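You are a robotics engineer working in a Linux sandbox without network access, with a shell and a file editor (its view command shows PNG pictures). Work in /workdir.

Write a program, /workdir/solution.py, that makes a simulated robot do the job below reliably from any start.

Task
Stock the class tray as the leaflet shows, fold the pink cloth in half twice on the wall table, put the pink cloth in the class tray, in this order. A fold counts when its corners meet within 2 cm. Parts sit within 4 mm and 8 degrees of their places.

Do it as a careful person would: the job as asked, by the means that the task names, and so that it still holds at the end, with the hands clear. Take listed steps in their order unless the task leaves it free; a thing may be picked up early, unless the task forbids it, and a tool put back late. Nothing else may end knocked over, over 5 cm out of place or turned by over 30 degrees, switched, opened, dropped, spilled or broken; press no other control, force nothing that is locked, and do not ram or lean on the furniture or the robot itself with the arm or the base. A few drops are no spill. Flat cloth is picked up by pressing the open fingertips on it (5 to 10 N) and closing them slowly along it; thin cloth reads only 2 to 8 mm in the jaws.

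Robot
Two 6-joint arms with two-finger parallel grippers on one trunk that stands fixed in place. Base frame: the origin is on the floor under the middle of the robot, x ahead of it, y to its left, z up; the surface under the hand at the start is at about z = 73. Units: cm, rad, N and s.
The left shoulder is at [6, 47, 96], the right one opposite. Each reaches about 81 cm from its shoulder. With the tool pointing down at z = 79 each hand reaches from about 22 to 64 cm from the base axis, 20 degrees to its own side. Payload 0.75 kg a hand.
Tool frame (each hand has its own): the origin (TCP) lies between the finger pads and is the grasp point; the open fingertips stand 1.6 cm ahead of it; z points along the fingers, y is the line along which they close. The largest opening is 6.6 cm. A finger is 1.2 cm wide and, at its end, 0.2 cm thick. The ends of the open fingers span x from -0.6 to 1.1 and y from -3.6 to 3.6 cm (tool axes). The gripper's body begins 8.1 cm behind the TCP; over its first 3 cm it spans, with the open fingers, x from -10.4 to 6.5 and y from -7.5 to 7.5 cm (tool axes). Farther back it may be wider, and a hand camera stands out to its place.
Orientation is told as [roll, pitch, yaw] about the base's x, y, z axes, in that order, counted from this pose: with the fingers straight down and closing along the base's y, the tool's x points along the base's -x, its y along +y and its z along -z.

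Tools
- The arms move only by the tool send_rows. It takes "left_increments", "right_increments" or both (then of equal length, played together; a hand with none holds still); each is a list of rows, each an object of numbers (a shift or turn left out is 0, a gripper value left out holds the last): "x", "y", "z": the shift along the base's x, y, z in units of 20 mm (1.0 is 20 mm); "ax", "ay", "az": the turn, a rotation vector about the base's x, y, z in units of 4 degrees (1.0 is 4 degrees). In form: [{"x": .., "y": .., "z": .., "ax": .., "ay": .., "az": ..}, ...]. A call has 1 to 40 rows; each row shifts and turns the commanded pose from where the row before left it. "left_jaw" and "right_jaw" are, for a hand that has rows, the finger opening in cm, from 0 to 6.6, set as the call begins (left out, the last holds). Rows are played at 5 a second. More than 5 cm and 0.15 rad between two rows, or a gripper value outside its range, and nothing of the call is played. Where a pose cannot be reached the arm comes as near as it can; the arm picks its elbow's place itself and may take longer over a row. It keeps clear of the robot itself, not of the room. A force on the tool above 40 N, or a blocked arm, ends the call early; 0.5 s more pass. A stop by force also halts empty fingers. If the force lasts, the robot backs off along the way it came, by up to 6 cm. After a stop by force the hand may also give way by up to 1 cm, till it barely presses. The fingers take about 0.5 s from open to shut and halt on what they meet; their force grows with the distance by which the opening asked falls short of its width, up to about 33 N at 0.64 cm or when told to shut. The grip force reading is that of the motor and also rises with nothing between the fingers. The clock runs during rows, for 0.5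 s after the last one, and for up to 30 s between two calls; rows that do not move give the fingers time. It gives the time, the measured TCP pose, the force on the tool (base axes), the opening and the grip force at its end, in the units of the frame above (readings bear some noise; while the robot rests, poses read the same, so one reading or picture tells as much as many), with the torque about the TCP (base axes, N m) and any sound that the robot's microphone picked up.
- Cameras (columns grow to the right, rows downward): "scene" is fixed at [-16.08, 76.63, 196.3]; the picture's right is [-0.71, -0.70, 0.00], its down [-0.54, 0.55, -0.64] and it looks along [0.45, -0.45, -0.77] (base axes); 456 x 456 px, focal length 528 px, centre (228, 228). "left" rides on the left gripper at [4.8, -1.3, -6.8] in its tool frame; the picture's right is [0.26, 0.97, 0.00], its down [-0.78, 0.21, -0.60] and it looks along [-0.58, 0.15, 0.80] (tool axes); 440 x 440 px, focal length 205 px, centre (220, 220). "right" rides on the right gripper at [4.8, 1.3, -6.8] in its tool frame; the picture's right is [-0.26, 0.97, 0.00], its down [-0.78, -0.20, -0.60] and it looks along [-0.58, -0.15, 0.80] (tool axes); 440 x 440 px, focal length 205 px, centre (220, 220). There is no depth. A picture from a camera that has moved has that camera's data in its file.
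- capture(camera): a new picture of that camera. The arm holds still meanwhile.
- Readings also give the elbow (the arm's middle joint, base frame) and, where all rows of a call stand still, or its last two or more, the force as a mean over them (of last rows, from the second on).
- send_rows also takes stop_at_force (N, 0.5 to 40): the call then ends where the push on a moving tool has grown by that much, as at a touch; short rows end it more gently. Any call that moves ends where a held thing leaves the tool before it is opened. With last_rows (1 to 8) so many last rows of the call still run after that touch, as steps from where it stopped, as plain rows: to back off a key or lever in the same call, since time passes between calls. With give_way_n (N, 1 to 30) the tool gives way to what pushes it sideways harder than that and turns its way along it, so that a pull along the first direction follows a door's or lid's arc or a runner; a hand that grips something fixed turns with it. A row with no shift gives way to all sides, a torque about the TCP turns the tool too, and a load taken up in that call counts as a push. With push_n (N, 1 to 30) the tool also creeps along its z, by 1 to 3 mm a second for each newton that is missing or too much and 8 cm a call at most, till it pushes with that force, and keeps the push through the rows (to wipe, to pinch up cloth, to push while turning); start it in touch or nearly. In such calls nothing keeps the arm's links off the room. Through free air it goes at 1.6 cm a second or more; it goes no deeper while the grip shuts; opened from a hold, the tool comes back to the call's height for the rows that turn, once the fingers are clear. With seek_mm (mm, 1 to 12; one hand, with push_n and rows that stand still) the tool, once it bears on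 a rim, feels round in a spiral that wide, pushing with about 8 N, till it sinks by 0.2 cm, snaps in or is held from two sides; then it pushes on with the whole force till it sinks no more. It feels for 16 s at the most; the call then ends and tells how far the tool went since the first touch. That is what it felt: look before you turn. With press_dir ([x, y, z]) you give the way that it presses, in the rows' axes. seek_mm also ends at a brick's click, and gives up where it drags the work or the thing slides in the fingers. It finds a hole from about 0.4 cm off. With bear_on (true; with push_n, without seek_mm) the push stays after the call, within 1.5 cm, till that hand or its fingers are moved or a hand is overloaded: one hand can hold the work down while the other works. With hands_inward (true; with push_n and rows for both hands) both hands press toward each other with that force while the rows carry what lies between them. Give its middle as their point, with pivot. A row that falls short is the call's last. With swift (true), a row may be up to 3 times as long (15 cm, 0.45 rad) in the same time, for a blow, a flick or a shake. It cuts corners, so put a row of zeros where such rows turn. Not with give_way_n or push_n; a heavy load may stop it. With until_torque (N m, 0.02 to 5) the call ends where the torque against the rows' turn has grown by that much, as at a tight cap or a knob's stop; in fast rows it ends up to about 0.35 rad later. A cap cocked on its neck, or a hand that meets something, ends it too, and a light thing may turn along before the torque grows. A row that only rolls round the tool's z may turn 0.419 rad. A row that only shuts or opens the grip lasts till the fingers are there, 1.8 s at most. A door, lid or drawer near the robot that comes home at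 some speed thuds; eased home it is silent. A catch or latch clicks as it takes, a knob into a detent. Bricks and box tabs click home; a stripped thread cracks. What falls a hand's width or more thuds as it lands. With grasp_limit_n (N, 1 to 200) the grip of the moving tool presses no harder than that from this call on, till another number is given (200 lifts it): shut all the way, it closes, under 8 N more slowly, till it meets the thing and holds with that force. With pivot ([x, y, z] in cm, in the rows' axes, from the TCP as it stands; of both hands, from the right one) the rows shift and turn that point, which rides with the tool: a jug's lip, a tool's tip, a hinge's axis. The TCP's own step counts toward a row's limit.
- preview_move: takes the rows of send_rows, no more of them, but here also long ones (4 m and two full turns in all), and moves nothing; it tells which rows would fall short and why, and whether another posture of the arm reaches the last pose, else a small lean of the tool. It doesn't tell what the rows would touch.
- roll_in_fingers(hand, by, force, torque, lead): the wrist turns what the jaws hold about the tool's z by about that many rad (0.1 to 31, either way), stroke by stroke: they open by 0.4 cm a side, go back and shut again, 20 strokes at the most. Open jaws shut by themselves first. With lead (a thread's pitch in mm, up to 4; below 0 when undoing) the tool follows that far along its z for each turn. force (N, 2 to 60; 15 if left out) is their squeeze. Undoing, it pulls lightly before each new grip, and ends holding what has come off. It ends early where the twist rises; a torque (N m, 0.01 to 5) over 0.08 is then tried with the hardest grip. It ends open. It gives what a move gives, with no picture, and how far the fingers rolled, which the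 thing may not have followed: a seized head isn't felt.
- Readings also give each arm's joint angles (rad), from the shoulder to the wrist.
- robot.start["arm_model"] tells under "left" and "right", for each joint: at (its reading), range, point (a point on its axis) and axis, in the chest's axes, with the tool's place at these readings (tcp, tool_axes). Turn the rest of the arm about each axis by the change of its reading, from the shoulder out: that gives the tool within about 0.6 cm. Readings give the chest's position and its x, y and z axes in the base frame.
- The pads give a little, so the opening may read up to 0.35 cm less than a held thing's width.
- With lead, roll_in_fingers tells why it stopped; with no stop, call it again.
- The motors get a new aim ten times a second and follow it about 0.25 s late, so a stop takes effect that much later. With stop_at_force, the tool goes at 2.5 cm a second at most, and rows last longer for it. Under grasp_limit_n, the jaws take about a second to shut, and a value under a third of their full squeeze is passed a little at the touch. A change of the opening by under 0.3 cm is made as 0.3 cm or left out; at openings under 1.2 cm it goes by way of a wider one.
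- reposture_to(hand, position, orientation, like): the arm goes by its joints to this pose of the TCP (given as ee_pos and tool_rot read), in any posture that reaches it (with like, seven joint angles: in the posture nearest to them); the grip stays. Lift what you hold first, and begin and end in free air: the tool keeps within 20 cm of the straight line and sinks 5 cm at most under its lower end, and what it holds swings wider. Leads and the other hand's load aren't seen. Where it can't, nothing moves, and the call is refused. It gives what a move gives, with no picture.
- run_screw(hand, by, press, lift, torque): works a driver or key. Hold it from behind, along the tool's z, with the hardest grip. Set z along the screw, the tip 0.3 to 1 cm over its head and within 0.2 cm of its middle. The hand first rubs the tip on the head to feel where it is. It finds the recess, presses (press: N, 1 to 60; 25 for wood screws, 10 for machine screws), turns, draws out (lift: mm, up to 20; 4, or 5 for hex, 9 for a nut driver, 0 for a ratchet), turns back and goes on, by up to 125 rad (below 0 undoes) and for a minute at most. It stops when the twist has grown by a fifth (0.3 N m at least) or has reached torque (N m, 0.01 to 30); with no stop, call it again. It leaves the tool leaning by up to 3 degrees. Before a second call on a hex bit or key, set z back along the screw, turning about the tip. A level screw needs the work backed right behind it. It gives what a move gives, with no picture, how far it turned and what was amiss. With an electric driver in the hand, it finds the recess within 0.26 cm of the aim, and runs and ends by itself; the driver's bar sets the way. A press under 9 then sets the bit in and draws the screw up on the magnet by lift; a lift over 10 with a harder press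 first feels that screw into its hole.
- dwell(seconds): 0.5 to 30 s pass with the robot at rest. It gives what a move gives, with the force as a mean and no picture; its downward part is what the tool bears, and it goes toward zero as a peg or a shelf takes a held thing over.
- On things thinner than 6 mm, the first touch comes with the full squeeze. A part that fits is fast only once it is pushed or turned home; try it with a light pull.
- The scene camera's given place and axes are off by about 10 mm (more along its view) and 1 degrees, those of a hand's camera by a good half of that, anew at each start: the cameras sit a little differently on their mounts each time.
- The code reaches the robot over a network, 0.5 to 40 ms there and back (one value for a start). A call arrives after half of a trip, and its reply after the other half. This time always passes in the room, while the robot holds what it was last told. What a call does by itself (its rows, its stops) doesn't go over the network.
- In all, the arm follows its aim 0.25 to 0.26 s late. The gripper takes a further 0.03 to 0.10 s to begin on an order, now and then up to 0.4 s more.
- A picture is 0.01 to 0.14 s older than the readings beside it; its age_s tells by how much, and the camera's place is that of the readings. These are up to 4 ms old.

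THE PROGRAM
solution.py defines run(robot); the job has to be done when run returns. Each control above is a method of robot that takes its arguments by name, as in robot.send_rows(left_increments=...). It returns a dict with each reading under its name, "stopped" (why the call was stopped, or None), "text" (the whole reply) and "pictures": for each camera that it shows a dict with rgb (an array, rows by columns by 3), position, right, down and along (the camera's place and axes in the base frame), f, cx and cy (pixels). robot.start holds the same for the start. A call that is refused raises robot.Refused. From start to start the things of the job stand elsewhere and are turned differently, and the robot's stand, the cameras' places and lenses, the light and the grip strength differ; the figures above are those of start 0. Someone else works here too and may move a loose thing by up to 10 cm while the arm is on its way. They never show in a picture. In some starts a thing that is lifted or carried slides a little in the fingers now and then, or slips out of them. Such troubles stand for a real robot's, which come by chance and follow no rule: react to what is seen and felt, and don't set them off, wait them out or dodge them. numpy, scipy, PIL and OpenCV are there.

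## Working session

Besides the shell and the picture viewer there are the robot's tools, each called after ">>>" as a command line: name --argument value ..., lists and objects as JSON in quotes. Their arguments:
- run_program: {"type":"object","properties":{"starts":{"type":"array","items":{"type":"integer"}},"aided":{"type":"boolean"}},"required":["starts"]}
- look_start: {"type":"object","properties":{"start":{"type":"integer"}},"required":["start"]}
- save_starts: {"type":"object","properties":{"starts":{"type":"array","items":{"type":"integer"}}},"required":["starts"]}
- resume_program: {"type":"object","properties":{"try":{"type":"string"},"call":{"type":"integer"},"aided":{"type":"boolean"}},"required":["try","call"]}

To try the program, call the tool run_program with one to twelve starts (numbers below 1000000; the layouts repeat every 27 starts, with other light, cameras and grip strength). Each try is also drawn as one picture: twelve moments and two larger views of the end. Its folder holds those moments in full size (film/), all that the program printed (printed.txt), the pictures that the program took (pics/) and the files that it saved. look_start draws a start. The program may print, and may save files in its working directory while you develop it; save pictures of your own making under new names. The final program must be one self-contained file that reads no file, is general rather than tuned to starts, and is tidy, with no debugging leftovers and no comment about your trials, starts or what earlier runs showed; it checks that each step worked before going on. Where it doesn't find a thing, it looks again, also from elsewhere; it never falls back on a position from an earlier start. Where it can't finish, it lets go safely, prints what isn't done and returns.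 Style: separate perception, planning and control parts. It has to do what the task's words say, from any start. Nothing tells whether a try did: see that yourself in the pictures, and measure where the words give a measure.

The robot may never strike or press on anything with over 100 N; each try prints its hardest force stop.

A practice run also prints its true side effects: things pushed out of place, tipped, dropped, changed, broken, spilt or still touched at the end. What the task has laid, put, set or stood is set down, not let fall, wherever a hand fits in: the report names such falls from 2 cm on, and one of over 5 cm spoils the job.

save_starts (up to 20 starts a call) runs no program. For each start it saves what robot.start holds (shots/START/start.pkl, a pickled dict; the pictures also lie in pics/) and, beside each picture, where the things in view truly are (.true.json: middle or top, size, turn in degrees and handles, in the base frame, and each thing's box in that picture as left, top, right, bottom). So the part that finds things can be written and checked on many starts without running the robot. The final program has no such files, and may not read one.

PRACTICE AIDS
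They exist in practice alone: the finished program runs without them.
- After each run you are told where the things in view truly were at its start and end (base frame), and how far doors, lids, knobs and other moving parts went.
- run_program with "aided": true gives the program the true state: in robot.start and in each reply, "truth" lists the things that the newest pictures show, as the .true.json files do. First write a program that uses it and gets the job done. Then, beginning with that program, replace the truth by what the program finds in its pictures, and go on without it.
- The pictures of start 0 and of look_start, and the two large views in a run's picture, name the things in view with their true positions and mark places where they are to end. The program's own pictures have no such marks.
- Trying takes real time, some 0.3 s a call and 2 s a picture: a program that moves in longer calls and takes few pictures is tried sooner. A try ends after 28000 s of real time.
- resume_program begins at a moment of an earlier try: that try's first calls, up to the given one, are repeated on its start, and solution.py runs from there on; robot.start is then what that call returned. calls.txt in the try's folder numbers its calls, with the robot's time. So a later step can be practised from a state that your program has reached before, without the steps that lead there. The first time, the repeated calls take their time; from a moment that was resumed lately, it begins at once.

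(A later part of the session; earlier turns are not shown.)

View /workdir/v/m.png

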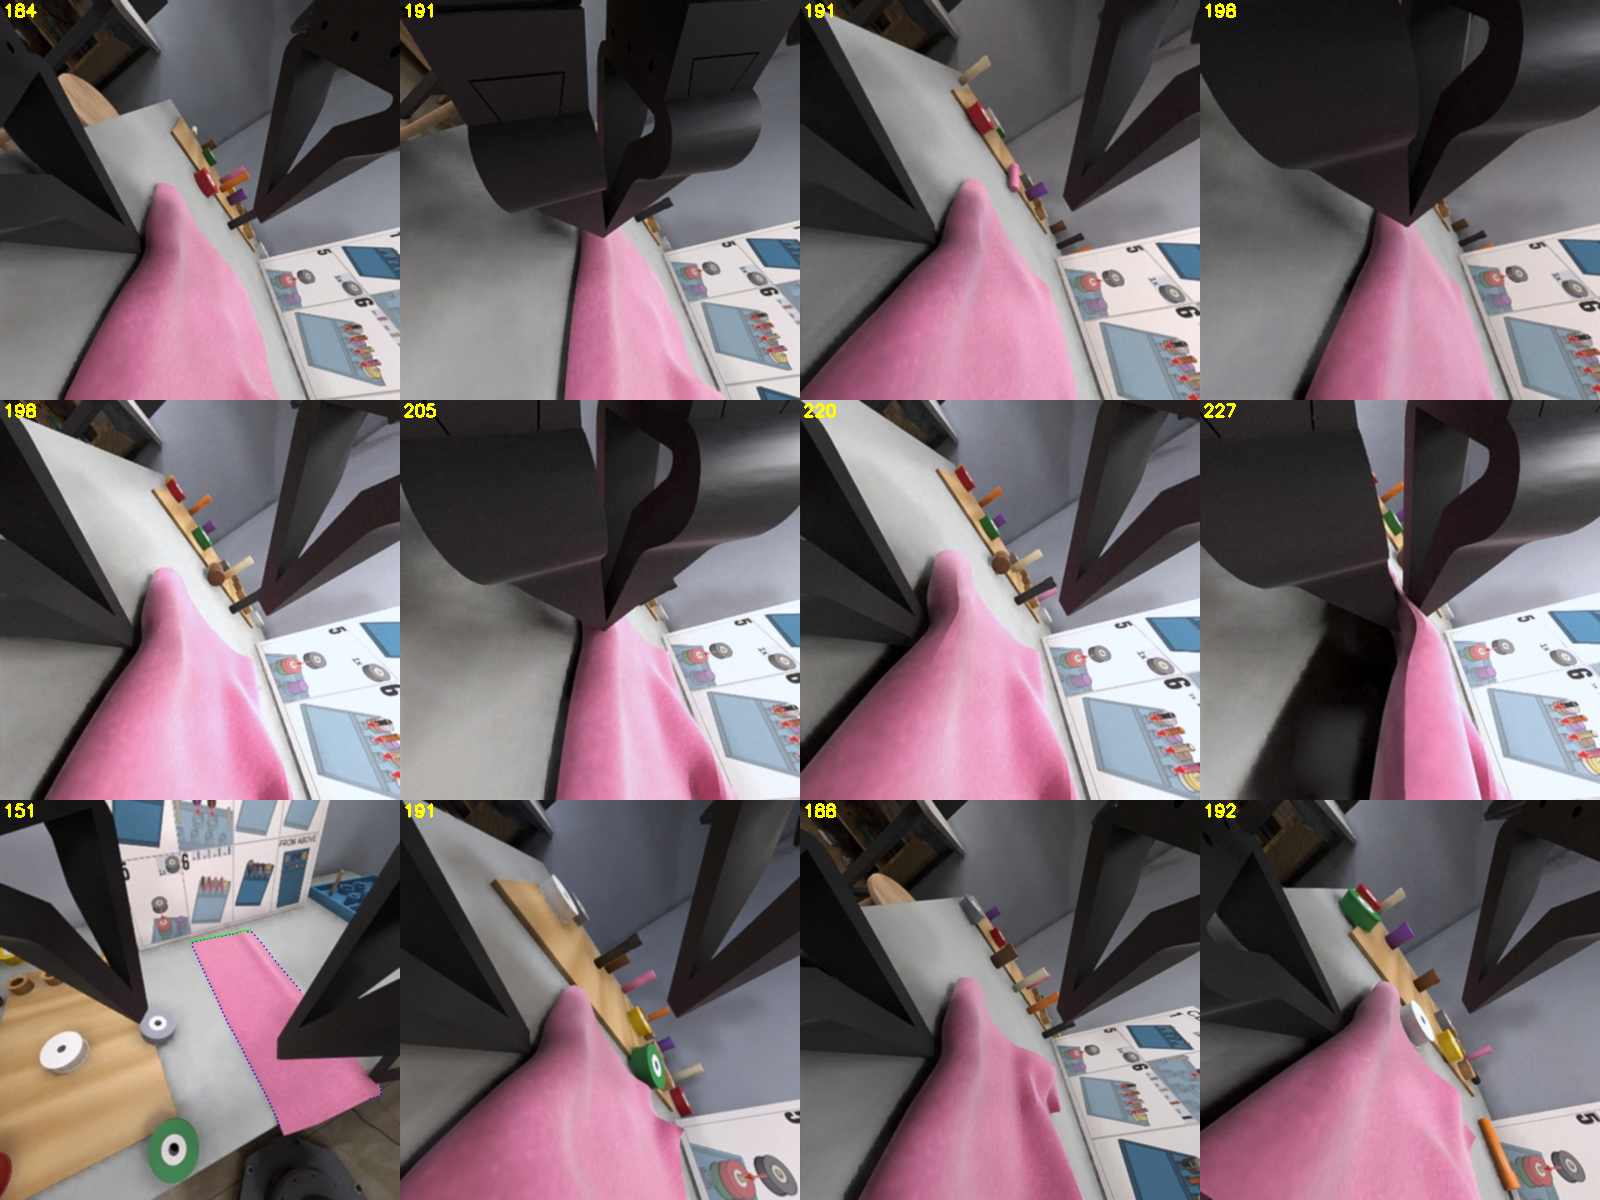

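```bash
cd /workdir && for s in 347 349 334 331 333 345; do echo == $s; grep -E "^P [0-9]+ (under|shut|closed|done)|corner \[" runs/083_start$s/out.txt | head -5 | cut -c1-150; done
```

```text
== 347
P 156 under 30.7 -2.1 0.1 | -1.4 -1.3 1.1 | -0.8 -1.8 0.7 | 30.4 -1.9 0.1 spread 32.1 5.97 tip [-0.21 -4.65  2.37] miss [-0.04 -0.04 -0.31]
P 161 shut 30.7 -2.1 0.1 | -2.2 -0.9 2.5 | -1.5 -2.3 1.4 | 30.4 -1.9 0.1 spread 33.0 0.20 tip [-0.62 -3.05  1.12]
  166 corner [53.04 16.64  0.27  0.53] T 53.2 16.9 73.1 | 50.6 15.3 76.1 | 50.8 13.8 74.9 | 52.8 17.0 73.1 spread 4.3
P 168 closed 0.2 1.0 -0.0 | -1.9 -0.6 2.9 | -1.8 -2.1 1.8 | -0.1 1.2 -0.0 spread 4.1 0.23 tip [-2.63 -2.79  1.27]
P 177 done 0.1 1.2 -0.0 | -1.0 0.4 1.7 | -0.3 -0.7 1.1 | -0.2 1.3 -0.0 spread 2.3 1.51 tip [-2.52  1.61 10.48]
== 349
P 159 under 30.7 -0.5 0.1 | -1.5 -1.6 1.7 | 0.0 -2.2 -0.6 | 30.6 -1.3 0.1 spread 32.3 5.98 tip [ 0.1  -4.43  2.76] miss [0.25 0.18 0.07]
P 164 shut 30.7 -0.5 0.1 | -2.2 -0.5 3.4 | 0.4 -1.9 -0.1 | 30.6 -1.3 0.1 spread 33.1 0.19 tip [-0.38 -2.62  1.08]
  169 corner [53.58 16.18 -0.07 -1.1 ] T 54.2 17.0 73.1 | 52.4 17.2 76.2 | 49.8 13.6 74.7 | 54.0 16.1 73.1 spread 5.8
P 171 closed 0.8 -0.6 -0.0 | -1.2 -0.9 3.2 | -3.8 -4.4 1.7 | 0.6 -1.4 -0.0 spread 6.2 0.19 tip [-2.85 -3.62  1.51]
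P 180 done 1.2 -1.2 -0.0 | 0.2 -0.4 -0.0 | -1.6 -3.3 2.5 | 0.7 -1.4 -0.0 spread 4.3 1.49 tip [-2.61  0.41 11.33]
== 334
P 159 under 30.5 -2.7 0.1 | -2.4 -0.9 3.8 | -0.7 -2.4 0.9 | 30.0 -2.5 0.1 spread 33.2 6.00 tip [-0.07 -4.62  2.55] miss [ 0.1  -0.01 -0.14]
P 164 shut 30.4 -2.7 0.1 | -2.2 -0.4 3.6 | -1.3 -2.1 1.8 | 30.0 -2.5 0.1 spread 32.9 0.18 tip [-0.56 -2.9   0.99]
  169 corner [55.15 11.08  0.59 -0.31] T 55.2 10.9 73.1 | 53.0 11.2 76.5 | 53.0 9.2 75.3 | 54.8 11.3 73.1 spread 4.1
P 171 closed 1.1 -0.7 -0.0 | -0.9 -0.5 3.2 | -0.9 -2.4 2.1 | 0.7 -0.3 -0.0 spread 3.8 0.18 tip [-2.03 -3.36  1.04]
P 180 done 1.0 -0.3 -0.0 | 1.4 0.3 -0.0 | 1.7 -1.4 1.1 | 0.6 -0.0 -0.0 spread 2.1 1.47 tip [-2.02  0.96 10.13]
== 331
P 165 under 31.0 -0.6 0.1 | -1.8 -0.6 3.8 | -0.7 -1.6 0.9 | 30.1 -0.7 0.1 spread 33.0 6.01 tip [-0.2  -4.46  2.52] miss [-0.04  0.15 -0.18]
P 170 shut 30.9 -0.6 0.1 | -2.1 -0.0 3.3 | -2.2 -0.0 2.7 | 30.1 -0.7 0.1 spread 33.2 0.20 tip [-0.51 -2.68  0.89]
  175 corner [53.32 15.88 -0.01  0.42] T 52.9 16.3 73.1 | 50.7 15.9 76.3 | 51.4 15.5 76.6 | 52.1 16.2 73.1 spread 3.9
P 177 closed -0.6 0.8 -0.0 | -2.7 0.5 3.3 | -2.0 0.1 3.6 | -1.4 0.7 -0.0 spread 3.9 0.20 tip [-2.9  -2.96  1.24]
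P 186 done -0.9 1.3 -0.0 | -1.4 2.0 0.4 | -0.1 1.0 0.6 | -1.7 1.1 -0.0 spread 1.7 1.50 tip [-2.63  1.39 10.93]
== 333
P 163 under 30.6 -2.8 0.1 | -2.1 -0.0 2.2 | -1.4 -1.6 1.1 | 29.9 -2.4 0.1 spread 32.9 6.01 tip [-0.08 -4.66  2.64] miss [ 0.09 -0.05 -0.06]
P 168 shut 30.5 -2.9 0.1 | -2.6 -0.2 3.3 | -2.6 -0.6 2.7 | 29.8 -2.4 0.1 spread 33.4 0.19 tip [-0.38 -2.73  1.02]
  173 corner [53.06 16.13  0.24  0.17] T 53.4 16.5 73.1 | 51.6 16.3 76.4 | 52.3 15.6 76.2 | 52.7 16.9 73.1 spread 3.8
P 174 closed 0.4 0.4 -0.0 | -1.4 0.2 3.3 | -0.7 -0.5 3.1 | -0.3 0.8 -0.0 spread 3.8 0.19 tip [-3.03 -3.1   1.18]
P 183 done 0.5 0.3 0.1 | 0.3 1.3 -0.0 | 0.7 0.4 0.3 | -0.2 0.8 -0.0 spread 1.0 1.49 tip [-2.73  1.43 10.47]
== 345
P 158 under 30.4 -1.3 0.1 | -3.1 0.3 1.6 | -2.7 0.0 1.1 | 29.5 -1.0 0.1 spread 33.6 5.97 tip [-0.76 -4.11  1.72] miss [-0.57  0.49 -0.95]
P 163 shut 30.4 -1.3 0.1 | -2.5 0.1 3.4 | -2.3 -0.1 2.8 | 29.5 -1.0 0.1 spread 33.1 0.18 tip [-0.3  -2.79  1.1 ]
  168 corner [54.07 14.94  0.15 -0.08] T 53.6 15.8 73.1 | 51.1 15.7 76.1 | 51.4 15.3 76.1 | 52.8 16.1 73.1 spread 3.9
P 169 closed -0.2 0.8 -0.0 | -2.7 0.7 3.0 | -2.4 0.3 3.0 | -1.0 1.1 -0.0 spread 3.9 0.18 tip [-2.94 -2.67  1.1 ]
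P 178 done 0.1 0.4 -0.0 | -1.4 1.5 -0.0 | -0.6 0.5 0.6 | -0.8 0.8 -0.0 spread 1.9 1.48 tip [-2.79  1.48 10.47]
```

```bash
cd /workdir && for s in 347 349 334 331 333 345 329 343 340 337 326; do echo $s $(grep -E "[0-9] strip \[" runs/083_start$s/out.txt | tail -1 | sed -E 's/ strip \[.*\] T//' | cut -c1-80) $(grep -E "missing|  scoop" runs/083_start$s/out.txt | tr '\n' ' ') $(grep '^room' runs/083_start$s/out.txt | cut -c9-18); done
```

```text
347 151 62.7 12.9 73.1 | 29.8 15.6 71.4 | 30.0 15.1 71.1 | 62.4 13.1 73.1 spread 3 missing 1.22 missing 0.24 scoop 0 [ 32. -35
349 154 57.6 15.0 73.1 | 24.7 15.8 71.1 | 25.0 14.2 70.9 | 57.5 14.2 73.1 spread 3 missing 0.39 missing 0.19 scoop 0 [ 26.8 -55
334 154 62.7 12.9 73.1 | 29.4 16.1 71.9 | 30.1 15.6 71.1 | 62.3 13.1 73.1 spread 3 missing 0.80 missing -0.29 scoop 0 [ 32.2 -54
331 160 58.2 14.4 73.1 | 24.7 15.7 72.3 | 25.0 15.4 71.3 | 57.3 14.3 73.1 spread 3 missing 0.87 missing 0.44 missing 0.39 scoop 0 [ 27.2 -40
333 158 62.4 12.7 73.1 | 29.2 16.3 71.8 | 29.3 15.8 71.5 | 61.8 13.1 73.1 spread 3 missing 1.13 missing -0.43 scoop 0 [ 31.8 -45
345 153 58.3 14.1 73.1 | 24.8 16.3 72.3 | 25.0 15.9 71.8 | 57.4 14.4 73.1 spread 3 missing 0.64 missing 0.17 scoop 0 [ 27.8 -50
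329 148 63.1 15.6 73.1 | 29.6 15.9 72.3 | 29.9 15.6 72.1 | 62.9 14.9 73.1 spread 3 missing -0.19 scoop 0 [ 32.2 -40
343 155 58.4 14.4 73.2 | 24.8 15.9 72.3 | 25.2 15.7 72.2 | 58.1 14.3 73.1 spread 3 missing 0.50 missing 0.19 scoop 0 [ 27.6 -39
340 143 63.9 15.7 73.1 | 30.4 16.4 73.0 | 30.2 16.1 72.6 | 63.1 15.5 73.1 spread 3 missing 0.14 scoop 0 [ 32.6 -45
337 161 57.6 13.9 73.2 | 24.4 16.3 71.5 | 25.3 16.2 71.0 | 57.6 14.0 73.1 spread 3 missing 1.14 missing 0.37 missing 0.05 scoop 0 [ 27. -50
326 160 61.2 11.2 73.2 | 28.5 15.6 70.8 | 28.9 15.7 70.9 | 61.2 11.6 73.1 spread 3 missing 2.49 missing 1.09 missing -0.63 scoop 0 [ 32.2 -39
```

```bash
cd /workdir && for s in 347 349 334 331 333 345 329 343 340 337 326; do echo $s $(grep '^room' runs/083_start$s/out.txt | cut -c9-15) $(grep -E "[0-9] strip \[" runs/083_start$s/out.txt | sed -n '1p;$p' | cut -c12-150); done; sed -n 1,75p src/e_room.py
```

```text
347 [ 32. [29.76 2.54 63.4 -0.28 64.66 13.53 30.82 15.92] T 64.6 13.3 73.1 | 31.0 15.9 73.1 | 31.0 15.4 72.9 | 64.3 13.5 73.1 spread 33.7 [27.97 1.91 61.69 -0.86 62.78 12.93 29.84 15.62] T 62.7 12.9 73.1 | 29.8 15.6 71.4 | 30.0 15.1 71.1 | 62.4 13.1 73.1 spread 33.1
349 [ 26.8 [23.97 1.18 58. 1.2 58.05 15.56 24.79 16.21] T 58.3 15.2 73.1 | 24.9 16.0 72.0 | 25.1 14.3 71.7 | 58.2 14.4 73.1 spread 33.4 [23.09 0.91 57.26 1.01 57.26 15.32 24.59 16.08] T 57.6 15.0 73.1 | 24.7 15.8 71.1 | 25.0 14.2 70.9 | 57.5 14.2 73.1 spread 33.0
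334 [ 32.2 [29.46 3.07 63.45 0.04 64.08 13.71 30.6 16.14] T 64.0 13.6 73.1 | 30.7 16.3 73.1 | 30.9 15.8 72.8 | 63.6 13.7 73.1 spread 33.4 [27.91 3.13 61.78 -0.47 62.83 13.09 29.51 16.16] T 62.7 12.9 73.1 | 29.4 16.1 71.9 | 30.1 15.6 71.1 | 62.3 13.1 73.1 spread 33.5
331 [ 27.2 [25.09 2.51 59.52 -0.27 59.67 14.49 25.67 15.69] T 59.2 14.7 73.1 | 25.6 15.9 73.1 | 25.5 15.6 72.7 | 58.3 14.6 73.1 spread 33.7 [23.88 2.46 58.45 -0.65 58.64 14.11 25.16 15.65] T 58.2 14.4 73.1 | 24.7 15.7 72.3 | 25.0 15.4 71.3 | 57.3 14.3 73.1 spread 33.5
333 [ 31.8 [28.97 1.83 63.15 -0.49 64.09 12.86 30.53 15.88] T 64.2 13.2 73.1 | 30.9 16.3 73.1 | 30.8 15.6 72.7 | 63.5 13.7 73.1 spread 33.5 [26.9 2.42 60.97 -1.05 62.39 12.36 28.97 16.12] T 62.4 12.7 73.1 | 29.2 16.3 71.8 | 29.3 15.8 71.5 | 61.8 13.1 73.1 spread 33.4
345 [ 27.8 [25.32 2.93 59.01 0.35 60.01 13.82 26.04 16.26] T 59.3 14.3 73.1 | 25.7 16.6 73.1 | 25.6 16.0 72.7 | 58.4 14.6 73.1 spread 33.7 [24.31 2.77 58.08 -0.05 59.07 13.52 25.57 15.97] T 58.3 14.1 73.1 | 24.8 16.3 72.3 | 25.0 15.9 71.8 | 57.4 14.4 73.1 spread 33.6
329 [ 32.2 [29.39 2.46 63.49 1.38 63.11 15.85 29.61 16.22] T 63.1 15.6 73.1 | 29.6 15.9 72.3 | 29.9 15.6 72.1 | 62.9 14.9 73.1 spread 33.5 [29.39 2.46 63.49 1.38 63.11 15.85 29.61 16.22] T 63.1 15.6 73.1 | 29.6 15.9 72.3 | 29.9 15.6 72.1 | 62.9 14.9 73.1 spread 33.5
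343 [ 27.6 [25.62 3.48 59.04 0.94 59.64 15. 25.7 16.39] T 59.1 14.5 73.2 | 25.4 16.1 72.9 | 25.8 15.9 72.7 | 58.8 14.4 73.1 spread 33.7 [25.03 3.26 58.36 0.84 58.94 14.91 25.39 16.17] T 58.4 14.4 73.2 | 24.8 15.9 72.3 | 25.2 15.7 72.2 | 58.1 14.3 73.1 spread 33.6
340 [ 32.6 [30.23 2.69 64.24 2.07 63.91 15.45 30.34 16.09] T 63.9 15.7 73.1 | 30.4 16.4 73.0 | 30.2 16.1 72.6 | 63.1 15.5 73.1 spread 33.7 [30.23 2.69 64.24 2.07 63.91 15.45 30.34 16.09] T 63.9 15.7 73.1 | 30.4 16.4 73.0 | 30.2 16.1 72.6 | 63.1 15.5 73.1 spread 33.7
337 [ 27. [24.96 4.07 58.76 -0.35 59.51 14.09 25.74 17.11] T 59.5 14.2 73.2 | 25.8 16.8 73.4 | 26.3 16.8 73.0 | 59.5 14.3 73.1 spread 33.8 [23.27 3.57 57.11 -0.59 57.76 13.72 24.65 16.71] T 57.6 13.9 73.2 | 24.4 16.3 71.5 | 25.3 16.2 71.0 | 57.6 14.0 73.1 spread 33.3
326 [ 32.2 [29.6 3.85 63.72 -0.31 64.98 13.29 32.29 16.94] T 64.7 12.0 73.2 | 31.5 16.2 73.2 | 31.9 16.1 73.1 | 64.8 12.3 73.1 spread 33.5 [25.93 3.32 60. -0.96 61.46 12.4 29.17 16.75] T 61.2 11.2 73.2 | 28.5 15.6 70.8 | 28.9 15.7 70.9 | 61.2 11.6 73.1 spread 33.1
# ======================================================================================
# Perception: table, board, leaflet and tray
# ======================================================================================

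TABLE_DEPTH, TABLE_WIDTH = 47.5, 100.0
BOARD_TOP, LEAFLET_WIDTH = 0.6, 42.0


def find_table(views, cloth):
    """The near right and far left corners of the table top, from its front edge and its left edge."""
    top = TopView(views, (20, -20), (88, 76), TABLE_Z)
    xs, ys = top.points[:, 0, 0], top.points[0, :, 1]
    bare = (cv2.erode(top.count.astype(np.uint8), None) > 0) & (inset(top.points.reshape(-1, 3), cloth) < -0.3).reshape(top.count.shape)
    steps = [abs(np.gradient(top.tones, axis=axis)).sum(2) * bare for axis in (0, 1)]
    front = np.argmax(np.percentile(steps[0][:, ys < 42], 45, axis=1) * (xs < cloth[:, 0].min() + 1))
    depth = slice(front, front + round(TABLE_DEPTH / top.CELL))
    left = np.argmax(np.percentile(steps[1][depth], 15, axis=0) * (ys > cloth[:, 1].max() + 15))
    corner = top.points[front, left]
    return corner - [0, TABLE_WIDTH, 0], corner + [TABLE_DEPTH, 0, 0]


def find_rectangle(top, mask, size, yaws):
    """The pose of a rectangle that covers most of the mask, and the share of it that does."""
    best = (0.0, None)
    half = int(hypot(*size) / 2 / top.CELL) + 1
    cells = np.stack(np.meshgrid(*[np.arange(-half, half + 1) * top.CELL] * 2, indexing="ij"), -1)
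    for yaw in yaws:
        kernel = (abs(cells @ rot_z(yaw)[:2, :2]) < np.array(size) / 2).all(2).astype(np.float32)
        cover = cv2.filter2D(mask.astype(np.float32), -1, kernel / kernel.sum(), borderType=cv2.BORDER_CONSTANT)
        if cover.max() > best[0]:
            middle = top.points[cover > cover.max() - 0.002].mean(0)
            best = (cover.max(), Pose([middle[0], middle[1], TABLE_Z], rot_z(yaw)))
    return best[::-1]


class Board:
    """The wooden board with four rings at one end."""

    SIZE = (31.0, 19.0)
    RINGS = np.array([(11.6, v, 0.0) for v in (-6.9, -2.3, 2.3, 6.9)])

    def __init__(self, pose):
        self.pose = pose

    def solids(self):
        length, width = np.array(self.SIZE) / 2
        return ([Box(self.pose, (-length, -width, -2), (length, width, BOARD_TOP))]
                + [Cylinder(ring, UP, 1.6, 0, 2.2) for ring in self.pose(self.RINGS)])


def find_board(views, low, high):
    top = TopView(views, low + [0, TABLE_WIDTH / 2, 0], high, TABLE_Z + BOARD_TOP)
    wood = (top.tones[..., 1] > 0.1) & (top.tones[..., 1] < 0.5) & (top.tones[..., 2] < -0.2)
    pose, cover = find_rectangle(top, wood, Board.SIZE, np.radians(np.arange(-20, 21, 1.5)))
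    if cover < 0.5:
        return None
    ends = [pose, pose.turned(pi * UP)]
    holes = [np.concatenate([view.sample(view.project(end(Board.RINGS + 2.0 * UP))).mean(1) for view in views]) for end in ends]
    return Board(ends[np.argmin(np.median(holes, 1))])


def find_leaflet(views, low, high):
    """A box round the leaning leaflet, from the line where its warm white sheet meets the table."""
    top = TopView(views, (high[0] - 22, low[1]), high, TABLE_Z)
    bright, red, blue = np.moveaxis(top.tones, -1, 0)
    paper = np.where((abs(red - 0.05) < 0.1) & (abs(blue) < 0.1) & (top.count > 0), bright + 3 * red, -9)
    foot = np.clip((np.roll(paper, -3, 0) - bright - 3 * np.clip(red, 0, 0.02)) / 0.2, 0, 1)
    foot[-20:] = 0
    pose, cover = find_rectangle(top, foot, (0.5, LEAFLET_WIDTH), np.radians(np.arange(-10, 10.1, 0.5)))
    if cover < 0.3:
        return None
    half = LEAFLET_WIDTH / 2 + 1.0
    return Box(Pose(pose.p, pose.R @ rot_y(radians(15))), (-0.4, -half, 0), (12, half, 32))
```

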